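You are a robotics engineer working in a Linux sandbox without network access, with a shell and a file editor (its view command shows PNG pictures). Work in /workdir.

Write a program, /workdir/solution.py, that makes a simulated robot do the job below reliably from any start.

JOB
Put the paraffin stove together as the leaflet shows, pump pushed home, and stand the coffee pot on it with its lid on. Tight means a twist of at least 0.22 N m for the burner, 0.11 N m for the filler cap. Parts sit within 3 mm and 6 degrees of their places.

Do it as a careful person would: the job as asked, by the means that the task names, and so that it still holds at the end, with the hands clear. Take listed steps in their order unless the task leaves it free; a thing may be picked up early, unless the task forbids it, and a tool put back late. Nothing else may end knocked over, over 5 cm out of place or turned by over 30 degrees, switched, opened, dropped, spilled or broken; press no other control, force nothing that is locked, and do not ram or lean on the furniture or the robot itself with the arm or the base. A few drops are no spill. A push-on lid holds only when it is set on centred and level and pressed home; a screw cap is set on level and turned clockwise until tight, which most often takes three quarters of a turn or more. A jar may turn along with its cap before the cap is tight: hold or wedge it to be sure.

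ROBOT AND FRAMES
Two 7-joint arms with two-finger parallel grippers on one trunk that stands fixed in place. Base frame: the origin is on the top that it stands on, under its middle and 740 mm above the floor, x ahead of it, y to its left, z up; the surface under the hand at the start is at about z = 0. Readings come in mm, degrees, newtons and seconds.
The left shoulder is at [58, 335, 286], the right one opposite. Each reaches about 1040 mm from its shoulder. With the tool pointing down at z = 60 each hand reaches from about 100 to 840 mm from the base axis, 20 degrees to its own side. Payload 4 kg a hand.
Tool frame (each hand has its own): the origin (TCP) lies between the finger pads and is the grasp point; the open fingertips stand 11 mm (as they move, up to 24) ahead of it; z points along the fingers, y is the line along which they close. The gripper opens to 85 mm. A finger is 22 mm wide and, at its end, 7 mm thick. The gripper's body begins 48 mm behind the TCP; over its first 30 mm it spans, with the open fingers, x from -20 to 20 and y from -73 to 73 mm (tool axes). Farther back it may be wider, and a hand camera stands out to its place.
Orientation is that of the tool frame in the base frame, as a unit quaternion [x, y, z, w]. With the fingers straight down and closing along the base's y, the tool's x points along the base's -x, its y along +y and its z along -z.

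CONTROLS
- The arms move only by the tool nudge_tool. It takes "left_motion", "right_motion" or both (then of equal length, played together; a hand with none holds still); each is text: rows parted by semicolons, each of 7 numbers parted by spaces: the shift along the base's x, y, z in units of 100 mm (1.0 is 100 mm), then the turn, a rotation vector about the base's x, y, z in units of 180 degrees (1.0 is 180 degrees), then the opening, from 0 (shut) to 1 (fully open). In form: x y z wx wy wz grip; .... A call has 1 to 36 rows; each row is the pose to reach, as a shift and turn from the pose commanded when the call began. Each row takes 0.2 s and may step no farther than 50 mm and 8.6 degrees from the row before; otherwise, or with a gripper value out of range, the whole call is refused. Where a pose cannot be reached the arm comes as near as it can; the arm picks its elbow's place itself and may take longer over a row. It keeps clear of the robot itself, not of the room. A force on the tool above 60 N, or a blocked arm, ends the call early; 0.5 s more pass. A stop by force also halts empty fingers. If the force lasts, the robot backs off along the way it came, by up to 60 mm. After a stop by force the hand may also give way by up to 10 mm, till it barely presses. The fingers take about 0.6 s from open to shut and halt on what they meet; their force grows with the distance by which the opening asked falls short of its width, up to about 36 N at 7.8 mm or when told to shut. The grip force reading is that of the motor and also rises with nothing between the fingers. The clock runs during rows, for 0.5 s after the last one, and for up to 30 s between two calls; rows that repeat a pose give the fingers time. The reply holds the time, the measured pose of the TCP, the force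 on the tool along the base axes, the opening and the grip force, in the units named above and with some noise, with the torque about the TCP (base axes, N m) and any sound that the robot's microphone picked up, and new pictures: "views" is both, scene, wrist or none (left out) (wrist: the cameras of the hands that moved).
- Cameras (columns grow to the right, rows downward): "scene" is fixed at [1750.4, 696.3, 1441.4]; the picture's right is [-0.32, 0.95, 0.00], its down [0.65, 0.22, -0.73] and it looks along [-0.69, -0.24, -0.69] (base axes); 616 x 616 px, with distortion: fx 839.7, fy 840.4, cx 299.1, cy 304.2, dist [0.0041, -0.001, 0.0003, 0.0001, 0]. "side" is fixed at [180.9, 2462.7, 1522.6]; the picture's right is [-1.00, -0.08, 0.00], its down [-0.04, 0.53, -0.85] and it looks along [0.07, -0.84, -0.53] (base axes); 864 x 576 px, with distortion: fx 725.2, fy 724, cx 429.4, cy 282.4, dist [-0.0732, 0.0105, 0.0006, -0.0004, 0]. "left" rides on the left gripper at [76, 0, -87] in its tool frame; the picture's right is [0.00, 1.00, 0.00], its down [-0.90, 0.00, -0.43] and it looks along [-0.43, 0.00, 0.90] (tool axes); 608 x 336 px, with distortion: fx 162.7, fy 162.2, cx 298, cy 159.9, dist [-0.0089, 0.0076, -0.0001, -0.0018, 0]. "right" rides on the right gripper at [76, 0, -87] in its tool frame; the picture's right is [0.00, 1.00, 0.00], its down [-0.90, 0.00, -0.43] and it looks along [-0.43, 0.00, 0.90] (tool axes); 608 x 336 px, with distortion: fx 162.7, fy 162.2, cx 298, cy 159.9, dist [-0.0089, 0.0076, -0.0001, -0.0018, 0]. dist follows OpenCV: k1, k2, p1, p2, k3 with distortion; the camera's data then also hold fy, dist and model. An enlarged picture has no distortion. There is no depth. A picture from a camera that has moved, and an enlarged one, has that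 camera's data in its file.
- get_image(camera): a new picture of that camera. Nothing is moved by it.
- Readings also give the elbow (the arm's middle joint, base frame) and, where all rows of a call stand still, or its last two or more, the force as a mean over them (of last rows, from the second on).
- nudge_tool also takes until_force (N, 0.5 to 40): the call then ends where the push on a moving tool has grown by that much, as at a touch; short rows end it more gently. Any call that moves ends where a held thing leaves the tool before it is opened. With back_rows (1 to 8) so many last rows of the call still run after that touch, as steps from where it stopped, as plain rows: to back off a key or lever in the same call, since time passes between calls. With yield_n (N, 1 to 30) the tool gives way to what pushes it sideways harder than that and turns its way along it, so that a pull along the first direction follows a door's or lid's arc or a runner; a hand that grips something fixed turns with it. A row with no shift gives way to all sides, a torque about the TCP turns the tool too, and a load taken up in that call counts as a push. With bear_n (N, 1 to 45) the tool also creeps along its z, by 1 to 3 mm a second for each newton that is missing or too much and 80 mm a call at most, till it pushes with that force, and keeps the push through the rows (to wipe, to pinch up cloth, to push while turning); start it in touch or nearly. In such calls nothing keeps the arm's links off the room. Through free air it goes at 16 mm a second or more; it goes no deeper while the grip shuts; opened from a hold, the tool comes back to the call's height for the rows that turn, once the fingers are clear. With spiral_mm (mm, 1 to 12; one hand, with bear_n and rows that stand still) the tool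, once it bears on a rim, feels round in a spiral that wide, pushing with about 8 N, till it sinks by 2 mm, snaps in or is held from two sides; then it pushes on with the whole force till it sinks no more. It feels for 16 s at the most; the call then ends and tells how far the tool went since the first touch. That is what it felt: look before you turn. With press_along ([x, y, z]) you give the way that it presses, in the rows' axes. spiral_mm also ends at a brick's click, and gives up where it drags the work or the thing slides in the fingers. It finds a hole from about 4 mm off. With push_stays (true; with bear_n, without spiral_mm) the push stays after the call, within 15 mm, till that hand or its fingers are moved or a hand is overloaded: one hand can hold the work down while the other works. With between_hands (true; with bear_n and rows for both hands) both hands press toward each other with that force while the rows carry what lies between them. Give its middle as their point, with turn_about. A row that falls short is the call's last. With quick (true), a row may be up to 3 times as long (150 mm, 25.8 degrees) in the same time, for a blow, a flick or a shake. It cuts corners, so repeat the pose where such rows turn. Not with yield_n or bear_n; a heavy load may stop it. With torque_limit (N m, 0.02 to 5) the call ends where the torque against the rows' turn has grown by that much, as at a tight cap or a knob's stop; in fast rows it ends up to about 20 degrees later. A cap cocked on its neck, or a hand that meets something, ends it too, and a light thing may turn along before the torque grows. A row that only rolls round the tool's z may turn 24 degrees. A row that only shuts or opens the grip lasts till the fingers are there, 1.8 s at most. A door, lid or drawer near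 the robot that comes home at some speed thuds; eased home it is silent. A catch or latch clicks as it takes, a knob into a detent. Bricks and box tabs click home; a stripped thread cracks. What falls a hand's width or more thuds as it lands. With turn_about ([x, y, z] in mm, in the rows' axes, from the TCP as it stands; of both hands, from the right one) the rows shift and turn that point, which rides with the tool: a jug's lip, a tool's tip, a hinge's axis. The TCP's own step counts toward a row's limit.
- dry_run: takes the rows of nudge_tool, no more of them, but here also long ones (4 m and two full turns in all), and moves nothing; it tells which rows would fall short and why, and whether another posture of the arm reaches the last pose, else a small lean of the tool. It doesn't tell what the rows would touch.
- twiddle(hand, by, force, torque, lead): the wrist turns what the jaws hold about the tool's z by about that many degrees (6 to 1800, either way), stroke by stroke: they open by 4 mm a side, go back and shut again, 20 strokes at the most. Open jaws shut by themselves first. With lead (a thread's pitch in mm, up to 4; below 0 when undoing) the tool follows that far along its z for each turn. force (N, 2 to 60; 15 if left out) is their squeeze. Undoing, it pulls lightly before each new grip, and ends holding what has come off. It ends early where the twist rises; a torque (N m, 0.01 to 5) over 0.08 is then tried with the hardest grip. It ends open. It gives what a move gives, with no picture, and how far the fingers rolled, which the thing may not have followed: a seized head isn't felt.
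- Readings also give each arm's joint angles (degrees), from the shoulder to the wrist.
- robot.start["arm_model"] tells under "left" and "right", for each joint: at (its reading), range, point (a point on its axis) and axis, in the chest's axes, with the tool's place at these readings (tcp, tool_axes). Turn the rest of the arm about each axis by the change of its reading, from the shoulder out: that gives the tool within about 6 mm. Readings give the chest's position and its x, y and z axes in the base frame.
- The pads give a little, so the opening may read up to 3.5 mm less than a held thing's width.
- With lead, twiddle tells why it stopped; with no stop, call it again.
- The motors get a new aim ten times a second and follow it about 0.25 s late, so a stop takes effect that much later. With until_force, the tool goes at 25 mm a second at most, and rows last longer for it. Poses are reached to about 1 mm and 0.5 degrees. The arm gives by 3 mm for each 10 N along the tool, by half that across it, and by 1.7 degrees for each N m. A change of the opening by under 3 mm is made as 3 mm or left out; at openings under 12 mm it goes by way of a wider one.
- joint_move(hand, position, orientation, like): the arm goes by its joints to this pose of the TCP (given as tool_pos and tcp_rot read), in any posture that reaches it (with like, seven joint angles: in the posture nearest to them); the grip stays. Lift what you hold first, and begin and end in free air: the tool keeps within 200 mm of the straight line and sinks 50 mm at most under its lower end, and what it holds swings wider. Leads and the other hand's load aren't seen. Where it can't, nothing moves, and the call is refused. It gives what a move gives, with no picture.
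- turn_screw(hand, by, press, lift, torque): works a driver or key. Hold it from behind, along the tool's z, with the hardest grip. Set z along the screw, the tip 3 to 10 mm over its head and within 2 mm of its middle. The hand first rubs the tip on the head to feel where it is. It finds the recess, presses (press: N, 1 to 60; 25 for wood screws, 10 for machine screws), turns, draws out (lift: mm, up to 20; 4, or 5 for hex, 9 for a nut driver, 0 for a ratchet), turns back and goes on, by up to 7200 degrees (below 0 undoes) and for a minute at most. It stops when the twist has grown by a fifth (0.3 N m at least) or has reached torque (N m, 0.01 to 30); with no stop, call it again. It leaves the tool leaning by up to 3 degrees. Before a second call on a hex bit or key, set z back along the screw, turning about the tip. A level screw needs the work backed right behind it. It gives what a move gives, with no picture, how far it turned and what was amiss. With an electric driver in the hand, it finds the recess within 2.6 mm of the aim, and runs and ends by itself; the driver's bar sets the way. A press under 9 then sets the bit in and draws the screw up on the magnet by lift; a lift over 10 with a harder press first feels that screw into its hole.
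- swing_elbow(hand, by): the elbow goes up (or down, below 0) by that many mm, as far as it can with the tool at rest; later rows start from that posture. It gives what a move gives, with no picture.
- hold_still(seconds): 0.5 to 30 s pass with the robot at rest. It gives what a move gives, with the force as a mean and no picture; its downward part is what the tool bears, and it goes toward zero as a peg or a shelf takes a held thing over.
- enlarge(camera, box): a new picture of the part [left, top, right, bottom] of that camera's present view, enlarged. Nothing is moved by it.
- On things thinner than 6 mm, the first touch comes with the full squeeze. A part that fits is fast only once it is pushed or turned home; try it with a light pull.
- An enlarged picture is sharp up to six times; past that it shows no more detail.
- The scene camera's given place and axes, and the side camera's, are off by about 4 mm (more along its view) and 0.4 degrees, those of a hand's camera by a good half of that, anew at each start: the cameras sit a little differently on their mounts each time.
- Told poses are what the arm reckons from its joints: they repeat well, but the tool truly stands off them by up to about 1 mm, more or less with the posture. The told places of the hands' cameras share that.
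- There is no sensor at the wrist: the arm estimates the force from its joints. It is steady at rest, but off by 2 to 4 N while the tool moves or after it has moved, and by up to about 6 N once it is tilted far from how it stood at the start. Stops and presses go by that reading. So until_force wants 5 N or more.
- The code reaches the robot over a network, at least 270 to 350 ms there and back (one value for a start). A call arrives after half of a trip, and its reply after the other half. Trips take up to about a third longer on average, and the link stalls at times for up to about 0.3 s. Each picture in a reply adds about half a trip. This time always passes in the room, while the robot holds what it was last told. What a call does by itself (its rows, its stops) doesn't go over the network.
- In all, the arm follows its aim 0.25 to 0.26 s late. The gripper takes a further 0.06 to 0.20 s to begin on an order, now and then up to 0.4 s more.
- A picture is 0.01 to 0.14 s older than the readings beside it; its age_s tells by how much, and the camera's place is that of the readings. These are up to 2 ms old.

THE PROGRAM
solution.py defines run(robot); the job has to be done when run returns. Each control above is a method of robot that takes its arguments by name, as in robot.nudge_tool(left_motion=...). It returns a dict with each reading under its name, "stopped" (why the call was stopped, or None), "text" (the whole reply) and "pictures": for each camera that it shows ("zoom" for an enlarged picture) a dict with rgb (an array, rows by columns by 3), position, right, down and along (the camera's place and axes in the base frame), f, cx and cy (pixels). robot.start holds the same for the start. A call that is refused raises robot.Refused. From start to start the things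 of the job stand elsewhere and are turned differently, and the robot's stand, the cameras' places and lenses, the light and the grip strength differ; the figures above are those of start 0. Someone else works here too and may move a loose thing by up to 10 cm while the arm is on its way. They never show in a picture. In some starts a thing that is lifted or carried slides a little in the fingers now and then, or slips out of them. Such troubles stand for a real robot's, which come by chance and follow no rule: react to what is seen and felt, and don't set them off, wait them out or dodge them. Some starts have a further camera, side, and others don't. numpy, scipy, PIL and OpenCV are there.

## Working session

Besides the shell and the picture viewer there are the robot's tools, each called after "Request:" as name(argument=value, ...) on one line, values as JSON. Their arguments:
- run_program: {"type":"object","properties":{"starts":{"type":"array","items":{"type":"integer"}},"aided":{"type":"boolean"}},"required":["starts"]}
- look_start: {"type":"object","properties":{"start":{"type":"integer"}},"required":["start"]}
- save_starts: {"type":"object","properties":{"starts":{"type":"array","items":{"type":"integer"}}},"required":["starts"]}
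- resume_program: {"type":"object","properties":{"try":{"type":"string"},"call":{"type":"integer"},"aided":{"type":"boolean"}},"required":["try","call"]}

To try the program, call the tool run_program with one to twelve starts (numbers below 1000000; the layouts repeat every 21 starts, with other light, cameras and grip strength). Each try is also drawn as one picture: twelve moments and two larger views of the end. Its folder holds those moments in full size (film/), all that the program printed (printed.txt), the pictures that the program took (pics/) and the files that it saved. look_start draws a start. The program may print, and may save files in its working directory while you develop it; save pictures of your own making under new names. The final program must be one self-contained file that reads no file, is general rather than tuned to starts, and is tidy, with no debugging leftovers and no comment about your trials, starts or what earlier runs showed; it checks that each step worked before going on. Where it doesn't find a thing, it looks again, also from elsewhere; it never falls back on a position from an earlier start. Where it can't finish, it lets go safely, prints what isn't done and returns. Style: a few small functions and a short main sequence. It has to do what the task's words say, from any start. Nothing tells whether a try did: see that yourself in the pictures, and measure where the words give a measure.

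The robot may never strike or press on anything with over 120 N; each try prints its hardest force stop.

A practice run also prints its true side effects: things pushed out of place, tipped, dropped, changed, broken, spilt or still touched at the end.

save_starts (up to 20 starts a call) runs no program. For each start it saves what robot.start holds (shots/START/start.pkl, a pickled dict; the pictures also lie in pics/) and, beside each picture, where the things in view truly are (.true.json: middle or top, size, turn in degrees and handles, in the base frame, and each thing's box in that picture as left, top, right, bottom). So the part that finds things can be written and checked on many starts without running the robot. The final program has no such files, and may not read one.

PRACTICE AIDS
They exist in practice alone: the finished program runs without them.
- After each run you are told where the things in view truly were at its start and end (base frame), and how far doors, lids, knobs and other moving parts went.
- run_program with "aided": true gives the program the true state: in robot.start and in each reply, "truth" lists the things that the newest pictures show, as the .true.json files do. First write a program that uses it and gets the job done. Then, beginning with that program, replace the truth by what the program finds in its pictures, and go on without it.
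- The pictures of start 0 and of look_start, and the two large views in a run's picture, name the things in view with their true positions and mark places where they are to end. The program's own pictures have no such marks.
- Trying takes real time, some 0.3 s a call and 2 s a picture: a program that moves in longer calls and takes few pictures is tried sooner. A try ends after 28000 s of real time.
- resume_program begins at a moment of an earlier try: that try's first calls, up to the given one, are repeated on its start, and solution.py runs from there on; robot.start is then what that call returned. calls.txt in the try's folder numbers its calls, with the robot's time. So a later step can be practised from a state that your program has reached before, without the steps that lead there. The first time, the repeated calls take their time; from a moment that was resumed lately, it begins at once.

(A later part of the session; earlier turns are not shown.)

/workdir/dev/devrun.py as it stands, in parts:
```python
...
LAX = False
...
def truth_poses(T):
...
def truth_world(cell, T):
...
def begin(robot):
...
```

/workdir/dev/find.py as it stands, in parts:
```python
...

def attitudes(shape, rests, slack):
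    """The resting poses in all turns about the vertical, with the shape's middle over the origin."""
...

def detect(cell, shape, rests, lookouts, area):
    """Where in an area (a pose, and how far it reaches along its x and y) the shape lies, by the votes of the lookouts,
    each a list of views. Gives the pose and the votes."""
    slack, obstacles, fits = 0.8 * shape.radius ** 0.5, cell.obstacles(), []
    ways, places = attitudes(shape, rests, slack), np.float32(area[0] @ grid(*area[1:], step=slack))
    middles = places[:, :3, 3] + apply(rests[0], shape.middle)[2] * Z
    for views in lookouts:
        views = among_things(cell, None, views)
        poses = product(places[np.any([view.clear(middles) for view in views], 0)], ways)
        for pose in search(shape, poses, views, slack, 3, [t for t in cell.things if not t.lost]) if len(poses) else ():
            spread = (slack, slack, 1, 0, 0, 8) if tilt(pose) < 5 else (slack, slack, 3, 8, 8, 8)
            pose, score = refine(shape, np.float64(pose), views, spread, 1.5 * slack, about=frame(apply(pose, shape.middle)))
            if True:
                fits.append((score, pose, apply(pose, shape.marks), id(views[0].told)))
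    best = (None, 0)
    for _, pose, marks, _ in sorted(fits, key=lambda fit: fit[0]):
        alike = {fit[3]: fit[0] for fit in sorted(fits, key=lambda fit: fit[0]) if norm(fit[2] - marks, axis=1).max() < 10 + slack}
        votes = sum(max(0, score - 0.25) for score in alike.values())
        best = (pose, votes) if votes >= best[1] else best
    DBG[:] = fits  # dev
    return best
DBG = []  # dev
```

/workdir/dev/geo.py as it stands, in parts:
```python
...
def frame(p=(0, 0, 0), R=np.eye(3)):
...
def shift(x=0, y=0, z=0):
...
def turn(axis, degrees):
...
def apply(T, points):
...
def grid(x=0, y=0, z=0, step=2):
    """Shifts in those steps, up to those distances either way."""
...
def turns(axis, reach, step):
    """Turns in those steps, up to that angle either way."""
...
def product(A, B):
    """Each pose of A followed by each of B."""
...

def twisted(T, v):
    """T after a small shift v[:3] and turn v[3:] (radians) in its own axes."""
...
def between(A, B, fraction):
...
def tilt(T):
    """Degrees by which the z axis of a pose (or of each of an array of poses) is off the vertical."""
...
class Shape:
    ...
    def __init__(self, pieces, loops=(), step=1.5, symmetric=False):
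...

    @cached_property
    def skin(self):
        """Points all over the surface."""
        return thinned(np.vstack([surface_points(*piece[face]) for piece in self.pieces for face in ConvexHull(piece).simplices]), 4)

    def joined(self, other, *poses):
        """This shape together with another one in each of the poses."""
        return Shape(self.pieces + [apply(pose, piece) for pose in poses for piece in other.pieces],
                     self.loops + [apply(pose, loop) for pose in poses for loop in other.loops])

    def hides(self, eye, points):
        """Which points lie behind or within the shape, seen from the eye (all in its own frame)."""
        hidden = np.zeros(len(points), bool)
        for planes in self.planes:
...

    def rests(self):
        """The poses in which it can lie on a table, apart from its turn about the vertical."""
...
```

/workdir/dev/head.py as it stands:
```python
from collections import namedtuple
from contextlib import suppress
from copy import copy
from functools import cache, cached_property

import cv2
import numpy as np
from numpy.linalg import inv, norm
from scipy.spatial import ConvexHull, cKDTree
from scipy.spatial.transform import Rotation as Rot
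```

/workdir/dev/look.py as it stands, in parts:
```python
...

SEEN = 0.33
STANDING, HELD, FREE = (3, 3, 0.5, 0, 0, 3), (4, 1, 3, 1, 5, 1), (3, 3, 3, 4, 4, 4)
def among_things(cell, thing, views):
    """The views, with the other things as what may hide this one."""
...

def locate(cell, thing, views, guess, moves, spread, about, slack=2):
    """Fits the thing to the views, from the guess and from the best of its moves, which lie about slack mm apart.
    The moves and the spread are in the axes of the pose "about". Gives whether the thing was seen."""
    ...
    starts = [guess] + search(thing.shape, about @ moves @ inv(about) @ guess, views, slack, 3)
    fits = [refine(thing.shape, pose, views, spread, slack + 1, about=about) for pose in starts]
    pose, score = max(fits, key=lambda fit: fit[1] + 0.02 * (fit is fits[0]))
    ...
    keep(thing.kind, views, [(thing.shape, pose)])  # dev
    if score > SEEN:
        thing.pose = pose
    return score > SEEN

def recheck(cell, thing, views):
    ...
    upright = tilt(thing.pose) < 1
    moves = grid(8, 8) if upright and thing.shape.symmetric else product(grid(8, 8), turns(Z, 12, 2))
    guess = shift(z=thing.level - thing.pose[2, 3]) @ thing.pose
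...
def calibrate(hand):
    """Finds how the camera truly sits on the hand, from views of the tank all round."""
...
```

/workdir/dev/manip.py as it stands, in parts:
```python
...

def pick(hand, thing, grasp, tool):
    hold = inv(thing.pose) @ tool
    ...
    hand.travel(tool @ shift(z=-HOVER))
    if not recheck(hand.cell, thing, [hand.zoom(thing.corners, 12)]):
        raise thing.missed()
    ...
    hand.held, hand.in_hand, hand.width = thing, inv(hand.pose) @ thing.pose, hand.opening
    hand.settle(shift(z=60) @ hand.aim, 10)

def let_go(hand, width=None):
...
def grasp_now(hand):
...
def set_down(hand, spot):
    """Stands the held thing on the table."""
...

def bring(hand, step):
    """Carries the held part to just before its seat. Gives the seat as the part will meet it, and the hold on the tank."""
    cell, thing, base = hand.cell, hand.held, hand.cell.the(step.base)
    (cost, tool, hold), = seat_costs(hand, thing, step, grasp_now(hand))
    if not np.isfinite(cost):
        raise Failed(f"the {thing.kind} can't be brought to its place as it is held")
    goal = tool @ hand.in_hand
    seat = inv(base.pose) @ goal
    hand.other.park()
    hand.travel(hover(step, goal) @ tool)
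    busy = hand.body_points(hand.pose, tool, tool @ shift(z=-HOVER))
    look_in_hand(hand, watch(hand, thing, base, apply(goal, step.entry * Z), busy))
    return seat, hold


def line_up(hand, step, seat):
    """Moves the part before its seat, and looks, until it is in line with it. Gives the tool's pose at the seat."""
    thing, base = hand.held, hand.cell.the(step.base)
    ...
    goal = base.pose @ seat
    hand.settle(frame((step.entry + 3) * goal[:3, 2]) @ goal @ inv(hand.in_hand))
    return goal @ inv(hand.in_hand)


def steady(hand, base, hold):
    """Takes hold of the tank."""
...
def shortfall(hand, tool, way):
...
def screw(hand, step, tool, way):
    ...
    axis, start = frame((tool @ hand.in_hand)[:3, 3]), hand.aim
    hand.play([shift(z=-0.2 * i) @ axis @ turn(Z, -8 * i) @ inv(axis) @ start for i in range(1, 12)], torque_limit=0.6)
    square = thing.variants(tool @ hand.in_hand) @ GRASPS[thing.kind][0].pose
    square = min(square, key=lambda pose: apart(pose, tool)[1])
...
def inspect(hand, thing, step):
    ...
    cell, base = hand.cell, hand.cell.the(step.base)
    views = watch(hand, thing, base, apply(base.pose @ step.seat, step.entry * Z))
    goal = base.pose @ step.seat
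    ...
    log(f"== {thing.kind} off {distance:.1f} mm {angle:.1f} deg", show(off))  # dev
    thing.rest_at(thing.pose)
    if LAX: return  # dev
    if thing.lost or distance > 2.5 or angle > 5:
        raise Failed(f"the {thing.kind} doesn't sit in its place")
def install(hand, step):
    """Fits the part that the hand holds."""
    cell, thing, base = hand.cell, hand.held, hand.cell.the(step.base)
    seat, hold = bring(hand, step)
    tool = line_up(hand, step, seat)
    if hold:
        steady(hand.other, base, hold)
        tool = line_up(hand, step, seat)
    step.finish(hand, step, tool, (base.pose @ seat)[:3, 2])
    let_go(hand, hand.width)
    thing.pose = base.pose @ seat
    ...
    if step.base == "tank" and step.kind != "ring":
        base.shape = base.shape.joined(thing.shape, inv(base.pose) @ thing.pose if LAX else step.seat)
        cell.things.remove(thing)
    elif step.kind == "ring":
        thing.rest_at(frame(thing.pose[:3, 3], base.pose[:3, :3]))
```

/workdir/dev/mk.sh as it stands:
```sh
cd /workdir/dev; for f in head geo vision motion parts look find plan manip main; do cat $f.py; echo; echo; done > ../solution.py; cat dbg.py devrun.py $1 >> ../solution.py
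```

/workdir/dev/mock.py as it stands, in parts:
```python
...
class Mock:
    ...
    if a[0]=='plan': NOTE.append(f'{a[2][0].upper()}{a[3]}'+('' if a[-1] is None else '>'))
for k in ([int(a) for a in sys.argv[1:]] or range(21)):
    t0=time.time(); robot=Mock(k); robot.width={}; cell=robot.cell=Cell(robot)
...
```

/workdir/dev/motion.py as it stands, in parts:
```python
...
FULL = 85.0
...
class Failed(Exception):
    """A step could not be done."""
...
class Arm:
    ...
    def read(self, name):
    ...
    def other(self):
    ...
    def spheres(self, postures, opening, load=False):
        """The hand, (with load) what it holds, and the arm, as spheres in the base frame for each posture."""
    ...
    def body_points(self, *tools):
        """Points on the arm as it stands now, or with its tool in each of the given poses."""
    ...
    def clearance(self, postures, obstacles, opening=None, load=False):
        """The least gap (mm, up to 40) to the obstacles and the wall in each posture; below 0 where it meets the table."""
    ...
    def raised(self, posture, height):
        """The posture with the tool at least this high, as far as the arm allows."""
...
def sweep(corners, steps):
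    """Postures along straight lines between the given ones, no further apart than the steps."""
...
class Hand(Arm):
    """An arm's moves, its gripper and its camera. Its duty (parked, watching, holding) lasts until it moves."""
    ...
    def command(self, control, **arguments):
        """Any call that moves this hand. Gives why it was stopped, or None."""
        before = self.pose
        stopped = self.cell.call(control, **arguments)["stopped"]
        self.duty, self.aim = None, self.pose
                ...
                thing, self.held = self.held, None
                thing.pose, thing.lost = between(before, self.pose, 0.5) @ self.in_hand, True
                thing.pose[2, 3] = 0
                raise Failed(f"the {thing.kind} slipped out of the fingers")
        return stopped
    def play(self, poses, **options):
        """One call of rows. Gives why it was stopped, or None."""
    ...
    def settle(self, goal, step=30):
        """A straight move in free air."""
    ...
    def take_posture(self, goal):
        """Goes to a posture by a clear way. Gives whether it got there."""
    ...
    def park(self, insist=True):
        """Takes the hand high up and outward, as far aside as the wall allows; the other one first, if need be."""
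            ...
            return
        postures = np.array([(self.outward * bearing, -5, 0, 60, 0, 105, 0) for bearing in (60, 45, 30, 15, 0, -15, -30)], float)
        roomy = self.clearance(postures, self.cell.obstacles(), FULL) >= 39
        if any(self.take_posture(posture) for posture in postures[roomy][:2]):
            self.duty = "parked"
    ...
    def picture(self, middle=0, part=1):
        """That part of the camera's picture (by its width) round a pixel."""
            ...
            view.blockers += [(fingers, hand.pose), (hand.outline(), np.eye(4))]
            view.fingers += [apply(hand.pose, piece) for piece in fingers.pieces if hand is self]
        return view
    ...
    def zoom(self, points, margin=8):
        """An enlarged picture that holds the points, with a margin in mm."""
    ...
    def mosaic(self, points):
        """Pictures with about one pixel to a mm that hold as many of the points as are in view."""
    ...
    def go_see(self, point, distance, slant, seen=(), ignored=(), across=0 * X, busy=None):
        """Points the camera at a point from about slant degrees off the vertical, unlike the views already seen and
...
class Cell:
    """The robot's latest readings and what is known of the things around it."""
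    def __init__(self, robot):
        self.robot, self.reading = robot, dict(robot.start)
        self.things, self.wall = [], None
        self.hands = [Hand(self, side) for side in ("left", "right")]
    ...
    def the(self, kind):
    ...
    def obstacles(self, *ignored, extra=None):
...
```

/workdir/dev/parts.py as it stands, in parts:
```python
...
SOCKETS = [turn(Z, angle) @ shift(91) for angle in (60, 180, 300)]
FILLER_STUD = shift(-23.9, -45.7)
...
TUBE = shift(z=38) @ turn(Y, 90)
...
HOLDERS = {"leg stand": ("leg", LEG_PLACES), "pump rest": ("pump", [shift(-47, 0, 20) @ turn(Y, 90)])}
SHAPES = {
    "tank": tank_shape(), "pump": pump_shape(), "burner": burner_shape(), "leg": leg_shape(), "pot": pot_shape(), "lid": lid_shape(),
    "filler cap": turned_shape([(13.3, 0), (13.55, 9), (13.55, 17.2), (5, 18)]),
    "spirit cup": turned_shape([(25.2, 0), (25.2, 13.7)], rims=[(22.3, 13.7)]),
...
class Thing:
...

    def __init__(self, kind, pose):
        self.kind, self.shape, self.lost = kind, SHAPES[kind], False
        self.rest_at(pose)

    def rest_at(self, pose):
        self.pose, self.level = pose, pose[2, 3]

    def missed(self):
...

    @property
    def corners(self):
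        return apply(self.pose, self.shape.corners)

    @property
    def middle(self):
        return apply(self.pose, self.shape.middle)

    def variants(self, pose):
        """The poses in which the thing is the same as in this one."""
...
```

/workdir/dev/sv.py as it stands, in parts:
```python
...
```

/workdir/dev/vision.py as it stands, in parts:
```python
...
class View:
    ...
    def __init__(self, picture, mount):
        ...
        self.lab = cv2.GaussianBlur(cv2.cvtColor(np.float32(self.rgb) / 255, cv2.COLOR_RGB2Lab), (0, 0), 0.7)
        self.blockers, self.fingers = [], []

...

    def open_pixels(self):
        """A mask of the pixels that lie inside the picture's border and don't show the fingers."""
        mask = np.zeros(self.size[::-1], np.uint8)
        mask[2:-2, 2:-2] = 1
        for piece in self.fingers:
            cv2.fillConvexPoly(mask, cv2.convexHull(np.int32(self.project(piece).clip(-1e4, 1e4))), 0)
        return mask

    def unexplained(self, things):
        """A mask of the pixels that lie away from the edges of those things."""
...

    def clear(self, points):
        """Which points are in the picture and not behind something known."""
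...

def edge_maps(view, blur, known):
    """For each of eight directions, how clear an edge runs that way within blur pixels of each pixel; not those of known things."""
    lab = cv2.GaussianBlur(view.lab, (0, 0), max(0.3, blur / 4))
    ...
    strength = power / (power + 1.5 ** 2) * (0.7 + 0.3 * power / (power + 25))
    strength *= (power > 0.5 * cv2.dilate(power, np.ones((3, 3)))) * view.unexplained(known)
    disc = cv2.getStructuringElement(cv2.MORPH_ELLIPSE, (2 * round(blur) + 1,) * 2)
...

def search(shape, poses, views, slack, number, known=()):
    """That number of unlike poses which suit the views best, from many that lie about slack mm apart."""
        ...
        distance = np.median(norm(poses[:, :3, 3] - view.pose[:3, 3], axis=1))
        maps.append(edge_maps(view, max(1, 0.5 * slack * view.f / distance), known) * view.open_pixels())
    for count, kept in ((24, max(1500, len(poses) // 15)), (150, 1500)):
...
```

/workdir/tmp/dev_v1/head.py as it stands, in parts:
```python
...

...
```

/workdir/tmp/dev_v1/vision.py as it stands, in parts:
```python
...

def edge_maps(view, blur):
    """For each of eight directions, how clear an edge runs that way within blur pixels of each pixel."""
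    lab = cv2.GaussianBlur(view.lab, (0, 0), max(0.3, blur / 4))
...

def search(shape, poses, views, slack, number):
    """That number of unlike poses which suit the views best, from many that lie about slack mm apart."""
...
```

View /workdir/tmp/m.png

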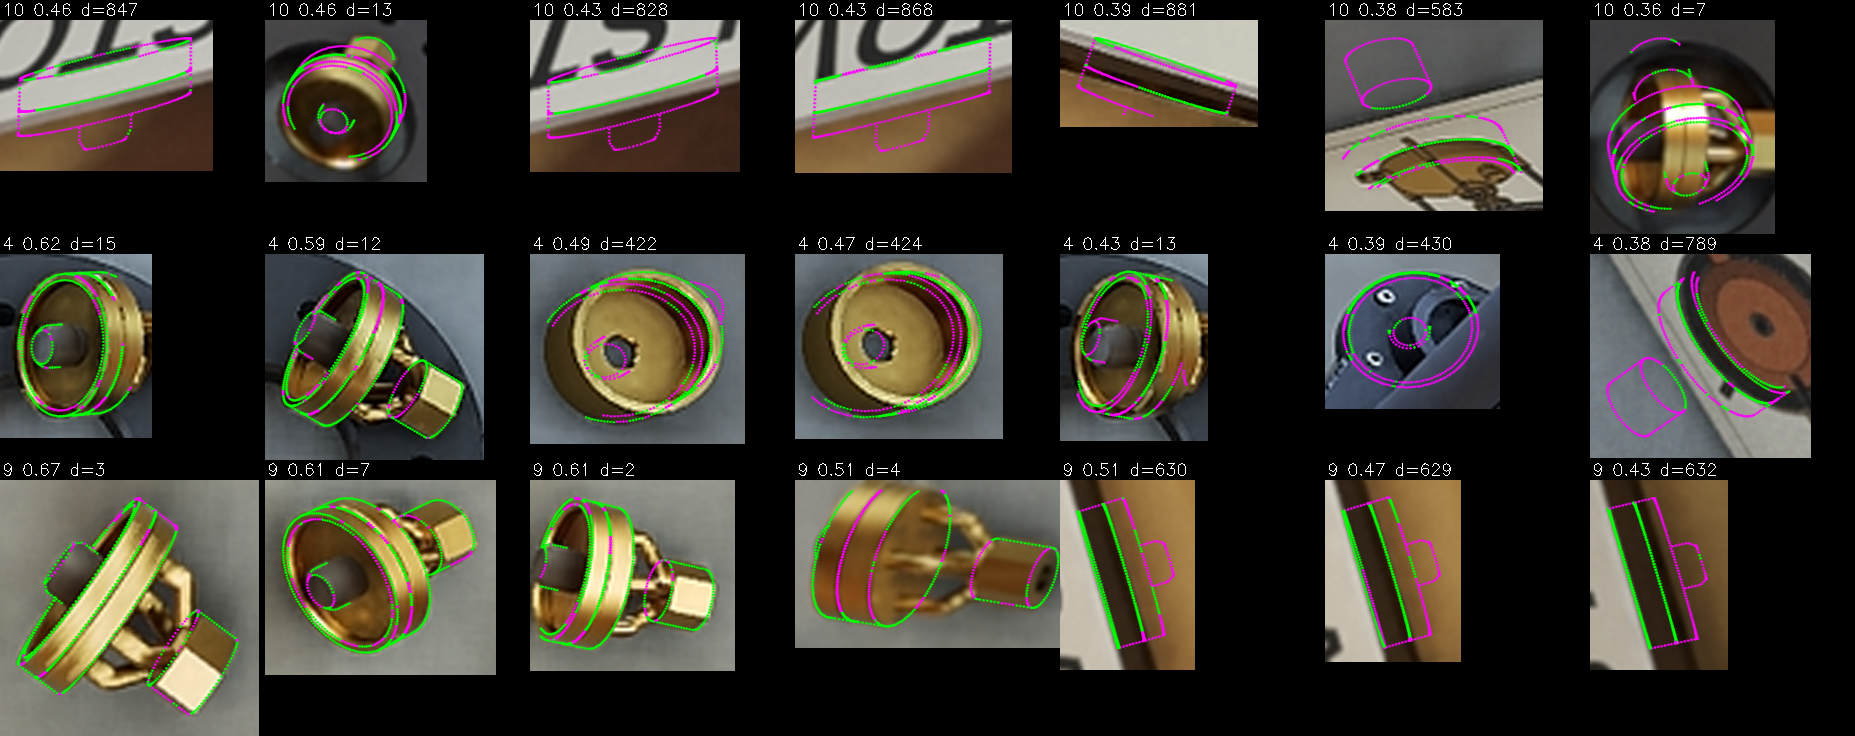

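```bash
cd /workdir; python3 - <<'E'
p='dev/vision.py'; s=open(p).read()
a=s.index('    def open_pixels(self):'); b=s.index('    def clear(self, points):')
s=s[:a]+'''    def open_pixels(self):
        """A mask of the pixels that lie inside the picture's border and away from the pieces that are to be overlooked."""
        mask = np.zeros(self.size[::-1], np.uint8)
        mask[2:-2, 2:-2] = 1
        for piece in self.overlooked:
            cv2.fillConvexPoly(mask, cv2.convexHull(np.int32(self.project(piece).clip(-1e4, 1e4))), 0)
        return cv2.erode(mask, np.ones((11, 11)))

'''+s[b:]
s=s.replace("self.blockers, self.fingers = [], []","self.blockers, self.overlooked = [], []")
s=s.replace('def edge_maps(view, blur, known):','def edge_maps(view, blur):').replace("each pixel; not those of known things.","each pixel.")
s=s.replace("strength *= (power > 0.5 * cv2.dilate(power, np.ones((3, 3)))) * view.unexplained(known)","strength *= (power > 0.5 * cv2.dilate(power, np.ones((3, 3)))) * view.open_pixels()")
s=s.replace("number, known=()):","number):").replace("view.f / distance), known) * view.open_pixels())","view.f / distance)))")
open(p,'w').write(s)
p='dev/motion.py'; s=open(p).read()
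s=s.replace("view.fingers +=","view.overlooked +=")
open(p,'w').write(s)
p='dev/find.py'; s=open(p).read()
a=s.index('def detect(')
s=s[:a]+'''def detect(cell, shape, rests, lookouts, area):
    """Where the shape may lie in an area (a pose, and how far it reaches along its x and y): unlike poses, ranked by
    the votes of the lookouts, each a list of views."""
    slack, fits = 0.8 * shape.radius ** 0.5, []
    ways, places = attitudes(shape, rests, slack), np.float32(area[0] @ grid(*area[1:], step=slack))
    middles = places[:, :3, 3] + apply(rests[0], shape.middle)[2] * Z
    known = [apply(t.pose, piece) for t in cell.things if not t.lost and t.kind != "ring" for piece in t.shape.pieces]
    for number, views in enumerate(lookouts):
        views = among_things(cell, None, views)
        for view in views:
            view.overlooked = view.overlooked + known
        poses = product(places[np.any([view.clear(middles) for view in views], 0)], ways)
        for pose in search(shape, poses, views, slack, 3) if len(poses) else ():
            spread = (slack, slack, 1, 0, 0, 8) if tilt(pose) < 5 else (slack, slack, 3, 8, 8, 8)
            pose, score = refine(shape, np.float64(pose), views, spread, 1.5 * slack, about=frame(apply(pose, shape.middle)))
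            fits.append(Fit(score, pose, apply(pose, shape.marks), number))
    DBG[:] = fits  # dev
    fits, ranked = sorted(fits, key=lambda fit: fit.score), []
    while fits:
        alike = [norm(fit.marks - fits[-1].marks, axis=1).max() < 12 + slack for fit in fits]
        votes = {fit.lookout: max(0, fit.score - 0.25) for fit in compress(fits, alike)}
        ranked.append((sum(votes.values()), fits[-1].pose))
        fits = list(compress(fits, np.logical_not(alike)))
    log("   votes", np.sort([v for v, _ in ranked])[::-1][:4].round(2))  # dev
    return [pose for _, pose in sorted(ranked, key=lambda entry: -entry[0])]
DBG = []  # dev
'''
s=s.replace("def attitudes(",'Fit = namedtuple("Fit", "score pose marks lookout")\n\n\ndef attitudes(')
open(p,'w').write(s)
p='dev/head.py'; s=open(p).read()
s=s.replace("from functools import cache, cached_property\n","from functools import cache, cached_property\nfrom itertools import compress\n")
open(p,'w').write(s)
E
cat > tmp/d2.py <<'E'
exec(open('/workdir/dev/sv.py').read())
class R: pass
log=lambda *a: print(*a,end=' ')
for k in map(int,sys.argv[1:]):
    S=load_survey(k); W=truth_poses(list(A[k].values())); r=R(); r.start=pickle.load(open(f'/workdir/shots/{k}/start.pkl','rb')); cell=Cell(r)
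    for _,vs in S:
        for v in vs: v.overlooked=v.fingers
    tiles=[v[1:] for _,v in S]; area=(W['peg']@shift(145,125),700,440); print('== layout',k,end=' ')
    truth_world(cell,list(A[k].values())); cell.things=[t for t in cell.things if t.kind not in('burner',)]
    shape=SHAPES['burner']; kind='burner'
    t0=time.time()
    P=detect(cell,shape,[shift(z=9)@turn(Y,68)],tiles,area); pose=P[0]
    c=apply(W[kind],shape.middle); good=[f for f in DBG if norm(apply(f[1],shape.middle)-c)<20]; bad=[f for f in DBG if not any(f is g for g in good)]
    print(f"{time.time()-t0:4.1f}s err {(apply(pose,shape.middle)-c).round()} tilt {tilt(pose):.0f}/{tilt(W[kind]):.0f} true",np.round(sorted([f[0] for f in good])[::-1][:6],2),'false',np.round(sorted([f[0] for f in bad])[::-1][:4],2),flush=True)
E
export OMP_NUM_THREADS=1 OPENBLAS_NUM_THREADS=1; python3 tmp/d2.py 0 3 4 5 9 > tmp/o2.txt 2>&1 & python3 tmp/d2.py 10 13 15 17 > tmp/o3.txt 2>&1; wait; cat tmp/o2.txt tmp/o3.txt
```

```text
== layout 0    votes [0.92 0.16 0.15 0.1 ] 15.5s err [-0.  2. -1.] tilt 68/68 true [0.62 0.61 0.44 0.41 0.31] false [0.4  0.35 0.34 0.33]
== layout 3    votes [0.31 0.09 0.07 0.06] 18.1s err [-1. -1. -3.] tilt 69/68 true [0.56 0.23] false [0.34 0.32 0.31 0.31]
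== layout 4    votes [1.07 0.2  0.14 0.14] 15.2s err [-3. 12. -8.] tilt 71/68 true [0.62 0.6  0.6  0.59] false [0.39 0.39 0.37 0.36]
== layout 5    votes [0.95 0.13 0.11 0.07] 13.6s err [ 1. -0. -5.] tilt 68/68 true [0.58 0.56 0.56 0.53 0.49 0.36] false [0.38 0.32 0.31 0.29]
== layout 9    votes [0.91 0.22 0.15 0.13] 13.2s err [ 3.  4. -4.] tilt 69/68 true [0.61 0.53 0.51 0.51 0.38] false [0.47 0.4  0.4  0.38]
== layout 10    votes [0.44 0.24 0.14 0.14] 15.6s err [4. 6. 1.] tilt 73/73 true [0.47 0.47 0.46 0.44 0.42 0.4 ] false [0.39 0.34 0.34 0.33]
== layout 13    votes [1.26 0.16 0.16 0.09] 13.3s err [ 1. -5. -3.] tilt 68/68 true [0.6  0.56 0.55 0.55 0.44 0.41] false [0.34 0.34 0.32 0.3 ]
== layout 15    votes [0.94 0.05 0.03 0.03] 15.8s err [ 4.  3. -3.] tilt 69/68 true [0.59 0.57 0.53 0.31 0.28] false [0.3  0.28 0.28 0.27]
== layout 17    votes [1.23 0.11 0.1  0.08] 16.2s err [ 2.  2. -1.] tilt 69/70 true [0.6  0.56 0.55 0.52 0.5  0.38] false [0.33 0.3  0.3  0.3 ]
```

```bash
cd /workdir; cp -r dev tmp/dev_bak1; cat > dev/find.py <<'E'
# ---------------------------------------------------------------- finding things

Fit = namedtuple("Fit", "score pose marks lookout")
LOOKOUTS = [(-40, 0, 0, 75, 0, 105, 0), (-15, 15, 0, 45, 0, 100, 0), (5, -5, 0, 60, 0, 105, 0)]
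SWINGS = (0, -20, -10)


def look_round(cell, swing):
    """Views of the table from high up: for each lookout the whole picture, then enlarged parts of it."""
    lookouts, ground = [], (shift(500) @ grid(580, 860, step=20))[:, :3, 3]
    for hand in cell.hands:
        hand.other.park()
        for bearing, *joints in LOOKOUTS:
            posture = np.array([hand.outward * (bearing + swing), *joints])
            room = hand.clearance(posture[None], cell.obstacles(extra=hand.other.body_points()), load=True)
            if room > 20 and hand.take_posture(posture):
                eye = (hand.pose @ hand.camera)[:3, 3]
                lookouts.append([hand.picture()] + hand.mosaic(ground[norm((ground - eye)[:, :2], axis=1) < 0.9 * eye[2]]))
    return lookouts


def placings(shape, rest, places, slack):
    """The resting pose in all turns about the vertical, with the shape's middle over each of the places."""
    count = 1 if shape.symmetric and tilt(rest) < 5 else int(4 * shape.radius / slack)
    rest = frame(apply(rest, shape.middle) * [-1, -1, 0]) @ rest
    return product(np.float32(places), np.float32([turn(Z, 360 * i / count) @ rest for i in range(count)]))


def ranked(fits, tolerance):
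    """The poses of unlike fits, in the order of the votes that they get from the lookouts."""
    fits, tally = sorted(fits, key=lambda fit: fit.score), []
    while fits:
        alike = [norm(fit.marks - fits[-1].marks, axis=1).max() < tolerance for fit in fits]
        votes = {fit.lookout: max(0, fit.score - 0.25) for fit in compress(fits, alike)}
        tally.append((sum(votes.values()), fits[-1].pose))
        fits = list(compress(fits, np.logical_not(alike)))
    log("   votes", np.sort([v for v, _ in tally])[::-1][:4].round(2))  # dev
    return [pose for votes, pose in sorted(tally, key=lambda entry: -entry[0]) if votes > 0.1]


def detect(cell, shape, rests, lookouts):
    """The poses in which the shape seems to lie on the table, the likeliest first."""
    slack, fits = 0.8 * shape.radius ** 0.5, []
    places = cell.table @ grid(700, 440, step=slack) if cell.table is not None else shift(300) @ grid(600, 600, step=slack)
    known = [apply(t.pose, piece) for t in cell.things if not t.lost and t.kind != "ring" for piece in t.shape.pieces]
    for number, views in enumerate(lookouts):
        views = among_things(cell, None, views)
        for view in views:
            view.overlooked = view.overlooked + known
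        for rest in rests:
            in_sight = np.any([view.clear(places[:, :3, 3] + apply(rest, shape.middle)[2] * Z) for view in views], 0)
            spread = (slack, slack, 0, 0, 0, 8) if tilt(rest) < 5 else (slack, slack, 3, 8, 8, 8)
            for pose in search(shape, placings(shape, rest, places[in_sight], slack), views, slack, 3) if in_sight.any() else ():
                pose, score = refine(shape, exact(pose), views, spread, 1.5 * slack, about=frame(apply(pose, shape.middle)))
                fits.append(Fit(score, pose, apply(pose, shape.marks), number))
    DBG[:] = fits  # dev
    return ranked(fits, 12 + slack)


def look_closely(cell, thing, guess):
    """Checks and sharpens what was seen from afar. Gives whether the thing is there."""
    thing.rest_at(guess)
    views, about = [], frame(thing.middle) @ turn(Z, np.degrees(np.arctan2(guess[1, 2], guess[0, 2])))
    for hand in sorted(cell.hands, key=lambda hand: (bool(hand.held), abs(norm((hand.shoulder - thing.middle)[:2]) - 450))):
        for slant in (15, 40)[len(views):]:
            hand.other.park()
            if hand.go_see(thing.middle, 190 + thing.shape.radius, slant, views, [thing]):
                views.append(hand.zoom(thing.corners, 20))
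    if tilt(guess) < 1:
        moves = product(grid(12, 12), turns(Z, 0 if thing.shape.symmetric else 180, 2.5))
        return bool(views) and locate(cell, thing, views, guess, moves, STANDING, about, SURE)
    moves = product(grid(12, 12, 12), product(turns(Z, 15, 5), turns(Y, 20, 5)))
    seen = bool(views) and locate(cell, thing, views, guess, moves, FREE, about, SURE)
    thing.rest_at(thing.pose)
    return seen


def find_room(cell, lookouts):
    """Finds the table and the leaflet; the wall stands behind the table's edge on the leaflet's side."""
    pictures = [views[:1] for views in lookouts]
    for cell.table in detect(cell, SHAPES["table"], [np.eye(4)], pictures)[:1]:
        for pose in detect(cell, SHAPES["leaflet"], [np.eye(4)], pictures)[:1]:
            cell.things.insert(0, Thing("leaflet", pose))
            back = cell.table[:3, 1] * np.sign((inv(cell.table) @ pose)[1, 3])
            cell.wall = np.r_[back[:2], back @ cell.table[:3, 3] + 450]
            log("table", show(cell.table), "leaflet", show(pose), "wall", cell.wall)  # dev
            return True
    cell.table = None
    return False


def find_lost(cell):
    """Looks all over the table, from other lookouts each time, until nothing is lost."""
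    for swing in SWINGS:
        if not (lost := [thing for thing in cell.things if thing.lost]):
            return
        lookouts, guesses = look_round(cell, swing), {}
        if cell.table is None and not find_room(cell, lookouts):
            continue
        for thing in lost:
            log("detect", thing.kind)  # dev
            rests = [thing.pose] + (thing.shape.rests if thing.dropped or swing else [])
            if poses := detect(cell, thing.shape, rests, [views[1:] for views in lookouts])[:3]:
                guesses[thing], thing.pose, thing.lost = poses, poses[0], False
        for hand in cell.hands if cell.the("tank") in guesses else ():
            calibrate(hand)
        for thing, poses in guesses.items():
            if not any(look_closely(cell, thing, pose) for pose in poses):
                thing.lost = True
    if lost := [thing.kind for thing in cell.things if thing.lost]:
        raise Failed(f"not found: {', '.join(lost)}")


def survey(cell):
    """Finds everything on the table, the big things first."""
    for hand in cell.hands:
        hand.take_posture(hand.raised(hand.posture, 500))
    cell.things = [Thing(kind, LYING if kind == "burner" else np.eye(4), lost=True) for kind in ON_THE_TABLE]
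    for holder, (kind, places) in HOLDERS.items():
        cell.the(holder).shape = SHAPES[holder].joined(SHAPES[kind], *places)
    find_lost(cell)
    for holder, (kind, places) in HOLDERS.items():
        cell.the(holder).shape = SHAPES[holder]
        cell.things += [Thing(kind, cell.the(holder).pose @ place) for place in places]
DBG = []  # dev
E
cat > dev/main.py <<'E'
# ---------------------------------------------------------------- the job

# A part goes to its seat on its base along the seat's z, of which the last "entry" mm lie in or on the base.
# It may stop "slack" mm short when it is first set on.
Step = namedtuple("Step", "kind base seat entry slack finish holds torque past", defaults=(2, lower, (), 0, 2))
STEPS = [
    Step("pump", "tank", TUBE @ shift(z=27), 67, finish=push_home, holds=socket_holds(SOCKETS[1])),
    Step("filler cap", "tank", FILLER_STUD @ shift(z=78), 10, 7.5, screw_on, socket_holds(*SOCKETS), 0.2),
    Step("spirit cup", "tank", shift(z=90), 14),
    Step("burner", "tank", shift(z=93), 11, 8, screw_on, socket_holds(*SOCKETS), 0.35),
    Step("small cap", "tank", shift(z=137), 14, 6, past=8),
    Step("large cap", "tank", shift(z=137), 22, 6, past=8),
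    *(Step("leg", "tank", socket @ shift(z=20), 38, 4, past=6) for socket in SOCKETS),
    Step("ring", "tank", shift(z=176), 9, 4, past=6),
    Step("pot", "ring", shift(z=8), 3, 5, past=6),
    Step("lid", "pot", shift(z=81), 11, 12, press_lid, past=6),
]
TRIES = 6


def fetch(cell, thing, step):
    """Gets the part into a hand that can fit it. Gives that hand."""
    for _ in range(4):
        for hand in cell.hands:
            if hand.held is thing:
                if np.isfinite(fit_costs(cell, thing, step, grasp_now(hand))[hand][0]):
                    return hand
                put_aside(hand)
        hand, grasp, tool, spot = choose(cell, thing, step)
        pick(hand, thing, grasp, tool, 0 if started(cell, step) else 60)
        if spot is not None:
            set_down(hand, spot)
    raise Failed(f"the {thing.kind} can't be got hold of in the right way")


def make_room(cell, step):
    """Moves the tank where both hands can't work well on it as it stands."""
    for hand in cell.hands:
        if hand.held:
            put_aside(hand)
    if plan := choose_stand(cell, STEPS):
        hand, grasp, tool, spot = plan
        pick(hand, cell.the("tank"), grasp, tool, 60)
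        set_down(hand, spot)


def assemble(cell, step):
    log("######", step.kind)  # dev
    install(fetch(cell, cell.the(step.kind), step), step)


def persist(cell, action, step):
    """Tries the action until it works; after each failure the hands draw back and whatever is missing is looked for."""
    for _ in range(TRIES):
        find_lost(cell)
        try:
            return action(cell, step)
        except Failed as trouble:
            print(f"Trying again: {trouble}.")
            log("!!!! FAILED", trouble)  # dev
            back_off(cell, step)
    raise Failed(f"the {step.kind} could not be fitted")


def clear_hands(cell):
    for hand in cell.hands:
        with suppress(Failed):
            if hand.held:
                put_aside(hand)
            hand.park()


def run(robot):
    robot = begin(robot)  # dev
    cell, steps = Cell(robot), list(STEPS)
    try:
        survey(cell)
        persist(cell, make_room, steps[0])
        while steps:
            persist(cell, assemble, steps[0])
            steps.pop(0)
        print("The stove is put together and the pot stands on it with its lid on.")
    except Failed as trouble:
        print(f"Stopped: {trouble}. Not fitted: {', '.join(step.kind for step in steps)}.")
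    clear_hands(cell)
    log("cpu", round(time.process_time() - robot.t0))  # dev
E
python3 - <<'E'
def sub(p,*pairs):
    s=open(p).read()
    for a,b in pairs:
        assert s.count(a)==1,(p,a,s.count(a)); s=s.replace(a,b)
    open(p,'w').write(s)
sub('dev/geo.py',('''def twisted(T, v):''','''def exact(T):
    """The pose in full precision, with its axes made square."""
    return frame(T[:3, 3], Rot.from_matrix(T[:3, :3]).as_matrix())


def twisted(T, v):'''))
s=open('dev/geo.py').read(); a=s.index('    def rests(self):')
open('dev/geo.py','w').write(s[:a]+'''    @cached_property
    def rests(self):
        """The poses in which it may come to lie on a table, apart from its turn about the vertical; the lowest first."""
        planes, centre, rests = np.unique(ConvexHull(self.corners).equations.round(3), axis=0), self.skin.mean(0), []
        heights = -(planes[:, :3] @ centre + planes[:, 3])
        for height, plane in sorted(zip(heights, planes), key=lambda face: face[0]):
            rest = frame(-plane[3] * Z, Rot.align_vectors([-Z], [plane[:3]])[0].as_matrix())
            stable = (planes[:, :3] @ (centre + height * plane[:3]) + planes[:, 3]).max() < 0.1
            new = all(norm((rest - other)[2, 2 if self.symmetric else 0:3]) > 0.25 for other in rests)
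            if stable and new and height < 2 * heights.min():
                rests.append(rest)
        return rests
''')
sub('dev/parts.py',('''SHAPES = {''','''ON_THE_TABLE = ["tank", "pot", "ring", "leg stand", "lid", "pump rest", "peg", "spirit cup", "large cap", "filler cap", "burner", "small cap"]
LYING = shift(z=9) @ turn(Y, 68)
SHAPES = {'''),
('''    def __init__(self, kind, pose):
        self.kind, self.shape, self.lost = kind, SHAPES[kind], False
        self.rest_at(pose)

    def rest_at(self, pose):
        self.pose, self.level = pose, pose[2, 3]
''','''    def __init__(self, kind, pose, lost=False):
        self.kind, self.shape, self.dropped = kind, SHAPES[kind], False
        self.rest_at(pose)
        self.lost = lost

    def rest_at(self, pose):
        self.pose, self.level, self.rest = pose, pose[2, 3], pose
'''))
sub('dev/find.py',('rests = [thing.pose] + (','rests = [thing.rest] + ('),
('''    thing.rest_at(guess)
    views, about''','''    thing.pose, thing.level, views = guess, guess[2, 3], []
    about'''),("about = [], frame(","about = frame("),
('''    thing.rest_at(thing.pose)
    return seen''','''    thing.level = thing.pose[2, 3]
    return seen'''))
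sub('dev/motion.py',('''                thing.pose, thing.lost = between(before, self.pose, 0.5) @ self.in_hand, True
                thing.pose[2, 3] = 0
''','''                thing.lost = thing.dropped = True
'''),('''        before = self.pose
        stopped = self.cell.call''','''        stopped = self.cell.call'''),
('self.things, self.wall = [], None','self.things, self.table, self.wall = [], None, None'),
('''        postures = np.array([(self.outward * bearing, -5, 0, 60, 0, 105, 0) for bearing in (60, 45, 30, 15, 0, -15, -30)], float)
        roomy = self.clearance(postures, self.cell.obstacles(), FULL) >= 39
''','''        bearings = range(0 if self.cell.wall is None else 60, -31, -15)
        postures = np.array([(self.outward * bearing, -5, 0, 60, 0, 105, 0) for bearing in bearings], float)
        roomy = self.clearance(postures, self.cell.obstacles(), FULL, load=True) >= 39
'''))
sub('dev/look.py',('SEEN = 0.33','SEEN, SURE = 0.33, 0.4'),('spread, about, slack=2):','spread, about, least=SEEN):'),
('which lie about slack mm apart','which lie about 2 mm apart'),('views, slack, 3)','views, 2, 3)'),('spread, slack + 1, about','spread, 3, about'),
('''    if score > SEEN:
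        thing.pose = pose
    return score > SEEN''','''    if score > least:
        thing.pose = pose
    return score > least'''),
('grid(8, 8) if upright and thing.shape.symmetric else product(grid(8, 8), turns(Z, 12, 2))','product(grid(14, 14), turns(Z, 0 if upright and thing.shape.symmetric else 12, 2))'))
sub('dev/manip.py',('def pick(hand, thing, grasp, tool):','def pick(hand, thing, grasp, tool, lift):'),('hand.zoom(thing.corners, 12)','hand.zoom(thing.corners, 18)'),
('hand.settle(shift(z=60) @ hand.aim, 10)','hand.settle(shift(z=lift) @ hand.aim, 10)'),
('''def bring(hand, step):
    """Carries the held part to just before its seat. Gives the seat as the part will meet it, and the hold on the tank."""
    cell, thing, base = hand.cell, hand.held, hand.cell.the(step.base)
    (cost, tool, hold), = seat_costs(hand, thing, step, grasp_now(hand))
    if not np.isfinite(cost):
        raise Failed(f"the {thing.kind} can't be brought to its place as it is held")
    goal = tool @ hand.in_hand
    seat = inv(base.pose) @ goal
    hand.other.park()
''','''def put_aside(hand):
    """Sets the held thing down wherever there is room for it."""
    cell, thing = hand.cell, hand.held
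    for spot in free_spots(cell, thing, 40):
        if np.isfinite(grasp_costs(hand, thing, spot, grasp_now(hand), lifting, cell.obstacles())[0][0]):
            return set_down(hand, spot)
    raise Failed(f"there is no room to put the {thing.kind} down")


def started(cell, step):
    """Whether a part that is pushed or screwed in is some way in already, so that it must not be lifted."""
    off = inv(cell.the(step.base).pose @ step.seat) @ cell.the(step.kind).pose
    return bool(step.holds) and norm(off[:2, 3]) < 5 and abs(off[2, 3]) < step.entry - 2 and tilt(off) < 8


def back_off(cell, step):
    """Takes the hands clear after something went wrong; a held part stays in its hand."""
    goal = cell.the(step.base).pose @ step.seat
    for hand in sorted(cell.hands, key=lambda hand: not hand.held):
        hand.aim = hand.pose
        with suppress(Failed):
            if hand.held and not started(cell, step):
                near = norm((hand.held.pose - goal)[:3, 3]) < step.entry + 20
                hand.settle(frame((step.entry + 20) * goal[:3, 2] if near else 30 * Z) @ hand.pose, 5)
            elif hand.duty not in ("parked", "watching"):
                let_go(hand, hand.width if hand.held else hand.opening)


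def bring(hand, step, seat):
    """Carries the held part to just before its seat."""
    thing, base = hand.held, hand.cell.the(step.base)
    goal = base.pose @ seat
    tool = goal @ inv(hand.in_hand)
    hand.other.park()
'''),('''apply(goal, step.entry * Z), busy))
    return seat, hold
''','''apply(goal, step.entry * Z), busy))
'''),('''until it is in line with it. Gives the tool's pose at the seat."""''','''until it is in line with it."""'''),
('''@ goal @ inv(hand.in_hand))
    return goal @ inv(hand.in_hand)
''','''@ goal @ inv(hand.in_hand))
'''),
('''    hand.play([shift(z=-0.2 * i) @ axis @ turn(Z, -8 * i) @ inv(axis) @ start for i in range(1, 12)], torque_limit=0.6)
''','''    if shortfall(hand, tool, way) > 2.5:
        hand.play([shift(z=-0.2 * i) @ axis @ turn(Z, -8 * i) @ inv(axis) @ start for i in range(1, 12)], torque_limit=0.6)
'''),
('''    thing.rest_at(thing.pose)
    if LAX: return  # dev
    if thing.lost or''','''    thing.level, thing.dropped = thing.pose[2, 3], thing.lost
    if thing.lost or'''),
('''    seat, hold = bring(hand, step)
    tool = line_up(hand, step, seat)
    if hold:
        steady(hand.other, base, hold)
        tool = line_up(hand, step, seat)
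    step.finish(hand, step, tool, (base.pose @ seat)[:3, 2])
''','''    (_, tool, hold), = seat_costs(hand, thing, step, grasp_now(hand))
    seat, fresh = inv(base.pose) @ tool @ hand.in_hand, not started(cell, step)
    if fresh:
        bring(hand, step, seat)
        line_up(hand, step, seat)
    if hold:
        steady(hand.other, base, hold)
    if hold and fresh:
        line_up(hand, step, seat)
    step.finish(hand, step, base.pose @ seat @ inv(hand.in_hand), (base.pose @ seat)[:3, 2])
'''),("inv(base.pose) @ thing.pose if LAX else step.seat","step.seat"),
('''    elif step.kind == "ring":
        thing.rest_at(frame(thing.pose[:3, 3], base.pose[:3, :3]))''','''    else:
        thing.rest_at(frame(thing.pose[:3, 3], (base.pose @ step.seat)[:3, :3]))'''))
E
cat > tmp/b1.py <<'E'
exec(open('/workdir/dev/sv.py').read())
for kind,s in SHAPES.items():
    if kind in('table','leaflet'): continue
    print(kind,[(round(float(np.degrees(np.arccos(r[2,2])))),round(float(apply(r,s.middle)[2]),1)) for r in s.rests])
E
python3 tmp/b1.py; cat dev/lib.py
```

```text
tank [(0, 51.0), (150, 47.2), (150, 47.2), (150, 45.8), (150, 45.1), (154, 48.2), (154, 48.2), (154, 46.4), (163, 49.4), (180, 51.0)]
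pump [(86, 10.1)]
burner [(180, 29.0), (70, 19.6), (90, 23.4), (0, 29.0)]
leg [(90, 1.8), (90, 1.8)]
pot [(0, 45.3), (180, 44.9), (110, 53.6), (110, 53.6), (110, 53.4), (110, 53.4), (110, 53.2), (110, 53.2), (62, 72.1), (62, 72.1)]
lid [(0, 20.5)]
filler cap [(180, 9.0), (0, 9.0), (90, 13.5)]
spirit cup [(180, 6.8), (0, 6.8)]
small cap [(180, 10.1), (90, 10.9), (0, 10.1), (132, 14.1)]
large cap [(0, 14.0), (180, 14.0), (90, 19.5)]
ring [(180, 4.0), (0, 4.0)]
peg [(0, 11.0)]
leg stand [(0, 22.2)]
pump rest [(0, 2.5), (180, 2.5)]
for _f in ('head','geo','vision','motion','parts','look','find','plan','manip','main','dbg','devrun'): exec(compile(open(f'/workdir/dev/{_f}.py').read(),_f+'.py','exec'))
```

```bash
cd /workdir; cat > dev/ed.py <<'E'
def sub(p,*pairs):
    p='/workdir/dev/'+p; s=open(p).read()
    for a,b in pairs:
        assert s.count(a)==1,(p,a,s.count(a)); s=s.replace(a,b)
    open(p,'w').write(s)
def cut(p,start,end,new):
    p='/workdir/dev/'+p; s=open(p).read(); a=s.index(start); b=s.index(end,a) if end else len(s)
    open(p,'w').write(s[:a]+new+s[b:])
E
python3 - <<'E'
exec(open('/workdir/dev/ed.py').read())
cut('geo.py','    @cached_property\n    def rests',None,'''    def lying(self, angle):
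        """Its pose on a table when it is tipped by that angle about its x."""
        return shift(z=-apply(turn(X, angle), self.corners)[:, 2].min()) @ turn(X, angle)
''')
sub('parts.py',('LYING = shift(z=9) @ turn(Y, 68)\n','''TUMBLES = {"pump": (86,), "burner": (68, 90, 0), "leg": (90, -90), "lid": (0, 140), "spirit cup": (0, 180),
           "filler cap": (0, 90, 180), "small cap": (0, 90, 180), "large cap": (0, 90, 180)}
'''),('''    def variants(self''','''    @property
    def tumbles(self):
        """The poses in which it may come to lie on the table, apart from its turn about the vertical."""
        return [self.shape.lying(angle) for angle in TUMBLES.get(self.kind, (0,))]

    def variants(self'''))
sub('find.py',('thing.shape.rests if','thing.tumbles if'),('Thing(kind, LYING if kind == "burner" else np.eye(4), lost=True)','Thing(kind, SHAPES[kind].lying(TUMBLES.get(kind, (0,))[0]), lost=True)'))
E
cat > tmp/w1.py <<'E'
import sys
src=open('/workdir/dev/mock.py').read(); exec(src[:src.index("for k in ([int")])
Hand.picture=lambda h,*a: None
Hand.mosaic=lambda h,*a: []
for k in range(21):
    robot=Mock(k); robot.width={}; cell=robot.cell=Cell(robot); c2=Cell(robot); truth_world(c2,list(A[k].values())); ob=cKDTree(np.vstack([apply(t.pose,t.shape.skin) for t in c2.things]))
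    P=c2.the('peg').pose; worst=[999,999,999]
    jm=Mock.joint_move
    def rec(hand,position,like,orientation):
        h=robot.hand(hand); q=sweep([h.posture,np.array(like)*h.signs],3); c,r=h.spheres(q,85); L=apply(inv(P),c)
        worst[0]=min(worst[0],np.maximum(585-L[...,1]-r,L[...,2]-r-470).min())
        for x in (-610,830): worst[1]=min(worst[1],(np.hypot(L[...,0]-x,L[...,1]-610)-r-30).min())
        worst[2]=min(worst[2],(ob.query(c)[0]-r).min())
        return jm(robot,hand,position,like,orientation)
    robot.joint_move=rec
    for hand in cell.hands: hand.take_posture(hand.raised(hand.posture,500))
    n=len(look_round(cell,0)); print(k,n,robot.n,'wall/post/things',np.round(worst))
E
python3 tmp/w1.py
```

```text
0 6 12 wall/post/things [ 63. 202. 155.]
1 6 12 wall/post/things [233. 322. 139.]
2 6 12 wall/post/things [119. 502. 137.]
3 6 12 wall/post/things [119. 272.  57.]
4 6 11 wall/post/things [119. 502. 177.]
5 6 11 wall/post/things [ 75. 222. 237.]
6 6 11 wall/post/things [ 75. 223. 216.]
7 6 10 wall/post/things [233. 382. 181.]
8 6 12 wall/post/things [233. 270. 148.]
9 6 11 wall/post/things [ 98. 290. 189.]
10 6 10 wall/post/things [233. 382.  90.]
11 6 10 wall/post/things [233. 449. 224.]
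12 6 11 wall/post/things [ 98. 290. 209.]
13 6 11 wall/post/things [ 90. 206. 128.]
14 6 12 wall/post/things [188. 312. 130.]
15 6 11 wall/post/things [233. 270. 174.]
16 6 11 wall/post/things [233. 322. 165.]
17 6 10 wall/post/things [188. 297. 211.]
18 6 11 wall/post/things [119. 430. 141.]
19 6 11 wall/post/things [233. 450. 166.]
20 6 11 wall/post/things [119. 469. 137.]
```

```bash
cd /workdir; echo > dev/none.py; sh dev/mk.sh none.py; python3 -c "exec(open('solution.py').read())" && echo ok; cat > dev/mon.sh <<'E'
# samples memory/cpu while runs go on
while true; do (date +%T; free -m | sed -n 2p; ps -eo rss,pcpu,cputimes,cmd --sort=-rss | head -4 | cut -c1-150) > /workdir/tmp/mon.now; cat /workdir/tmp/mon.now >> /workdir/tmp/mon.txt; sleep 20; done
E
rm -f tmp/mon.txt; nohup sh dev/mon.sh >/dev/null 2>&1 &
```

```text
ok
```

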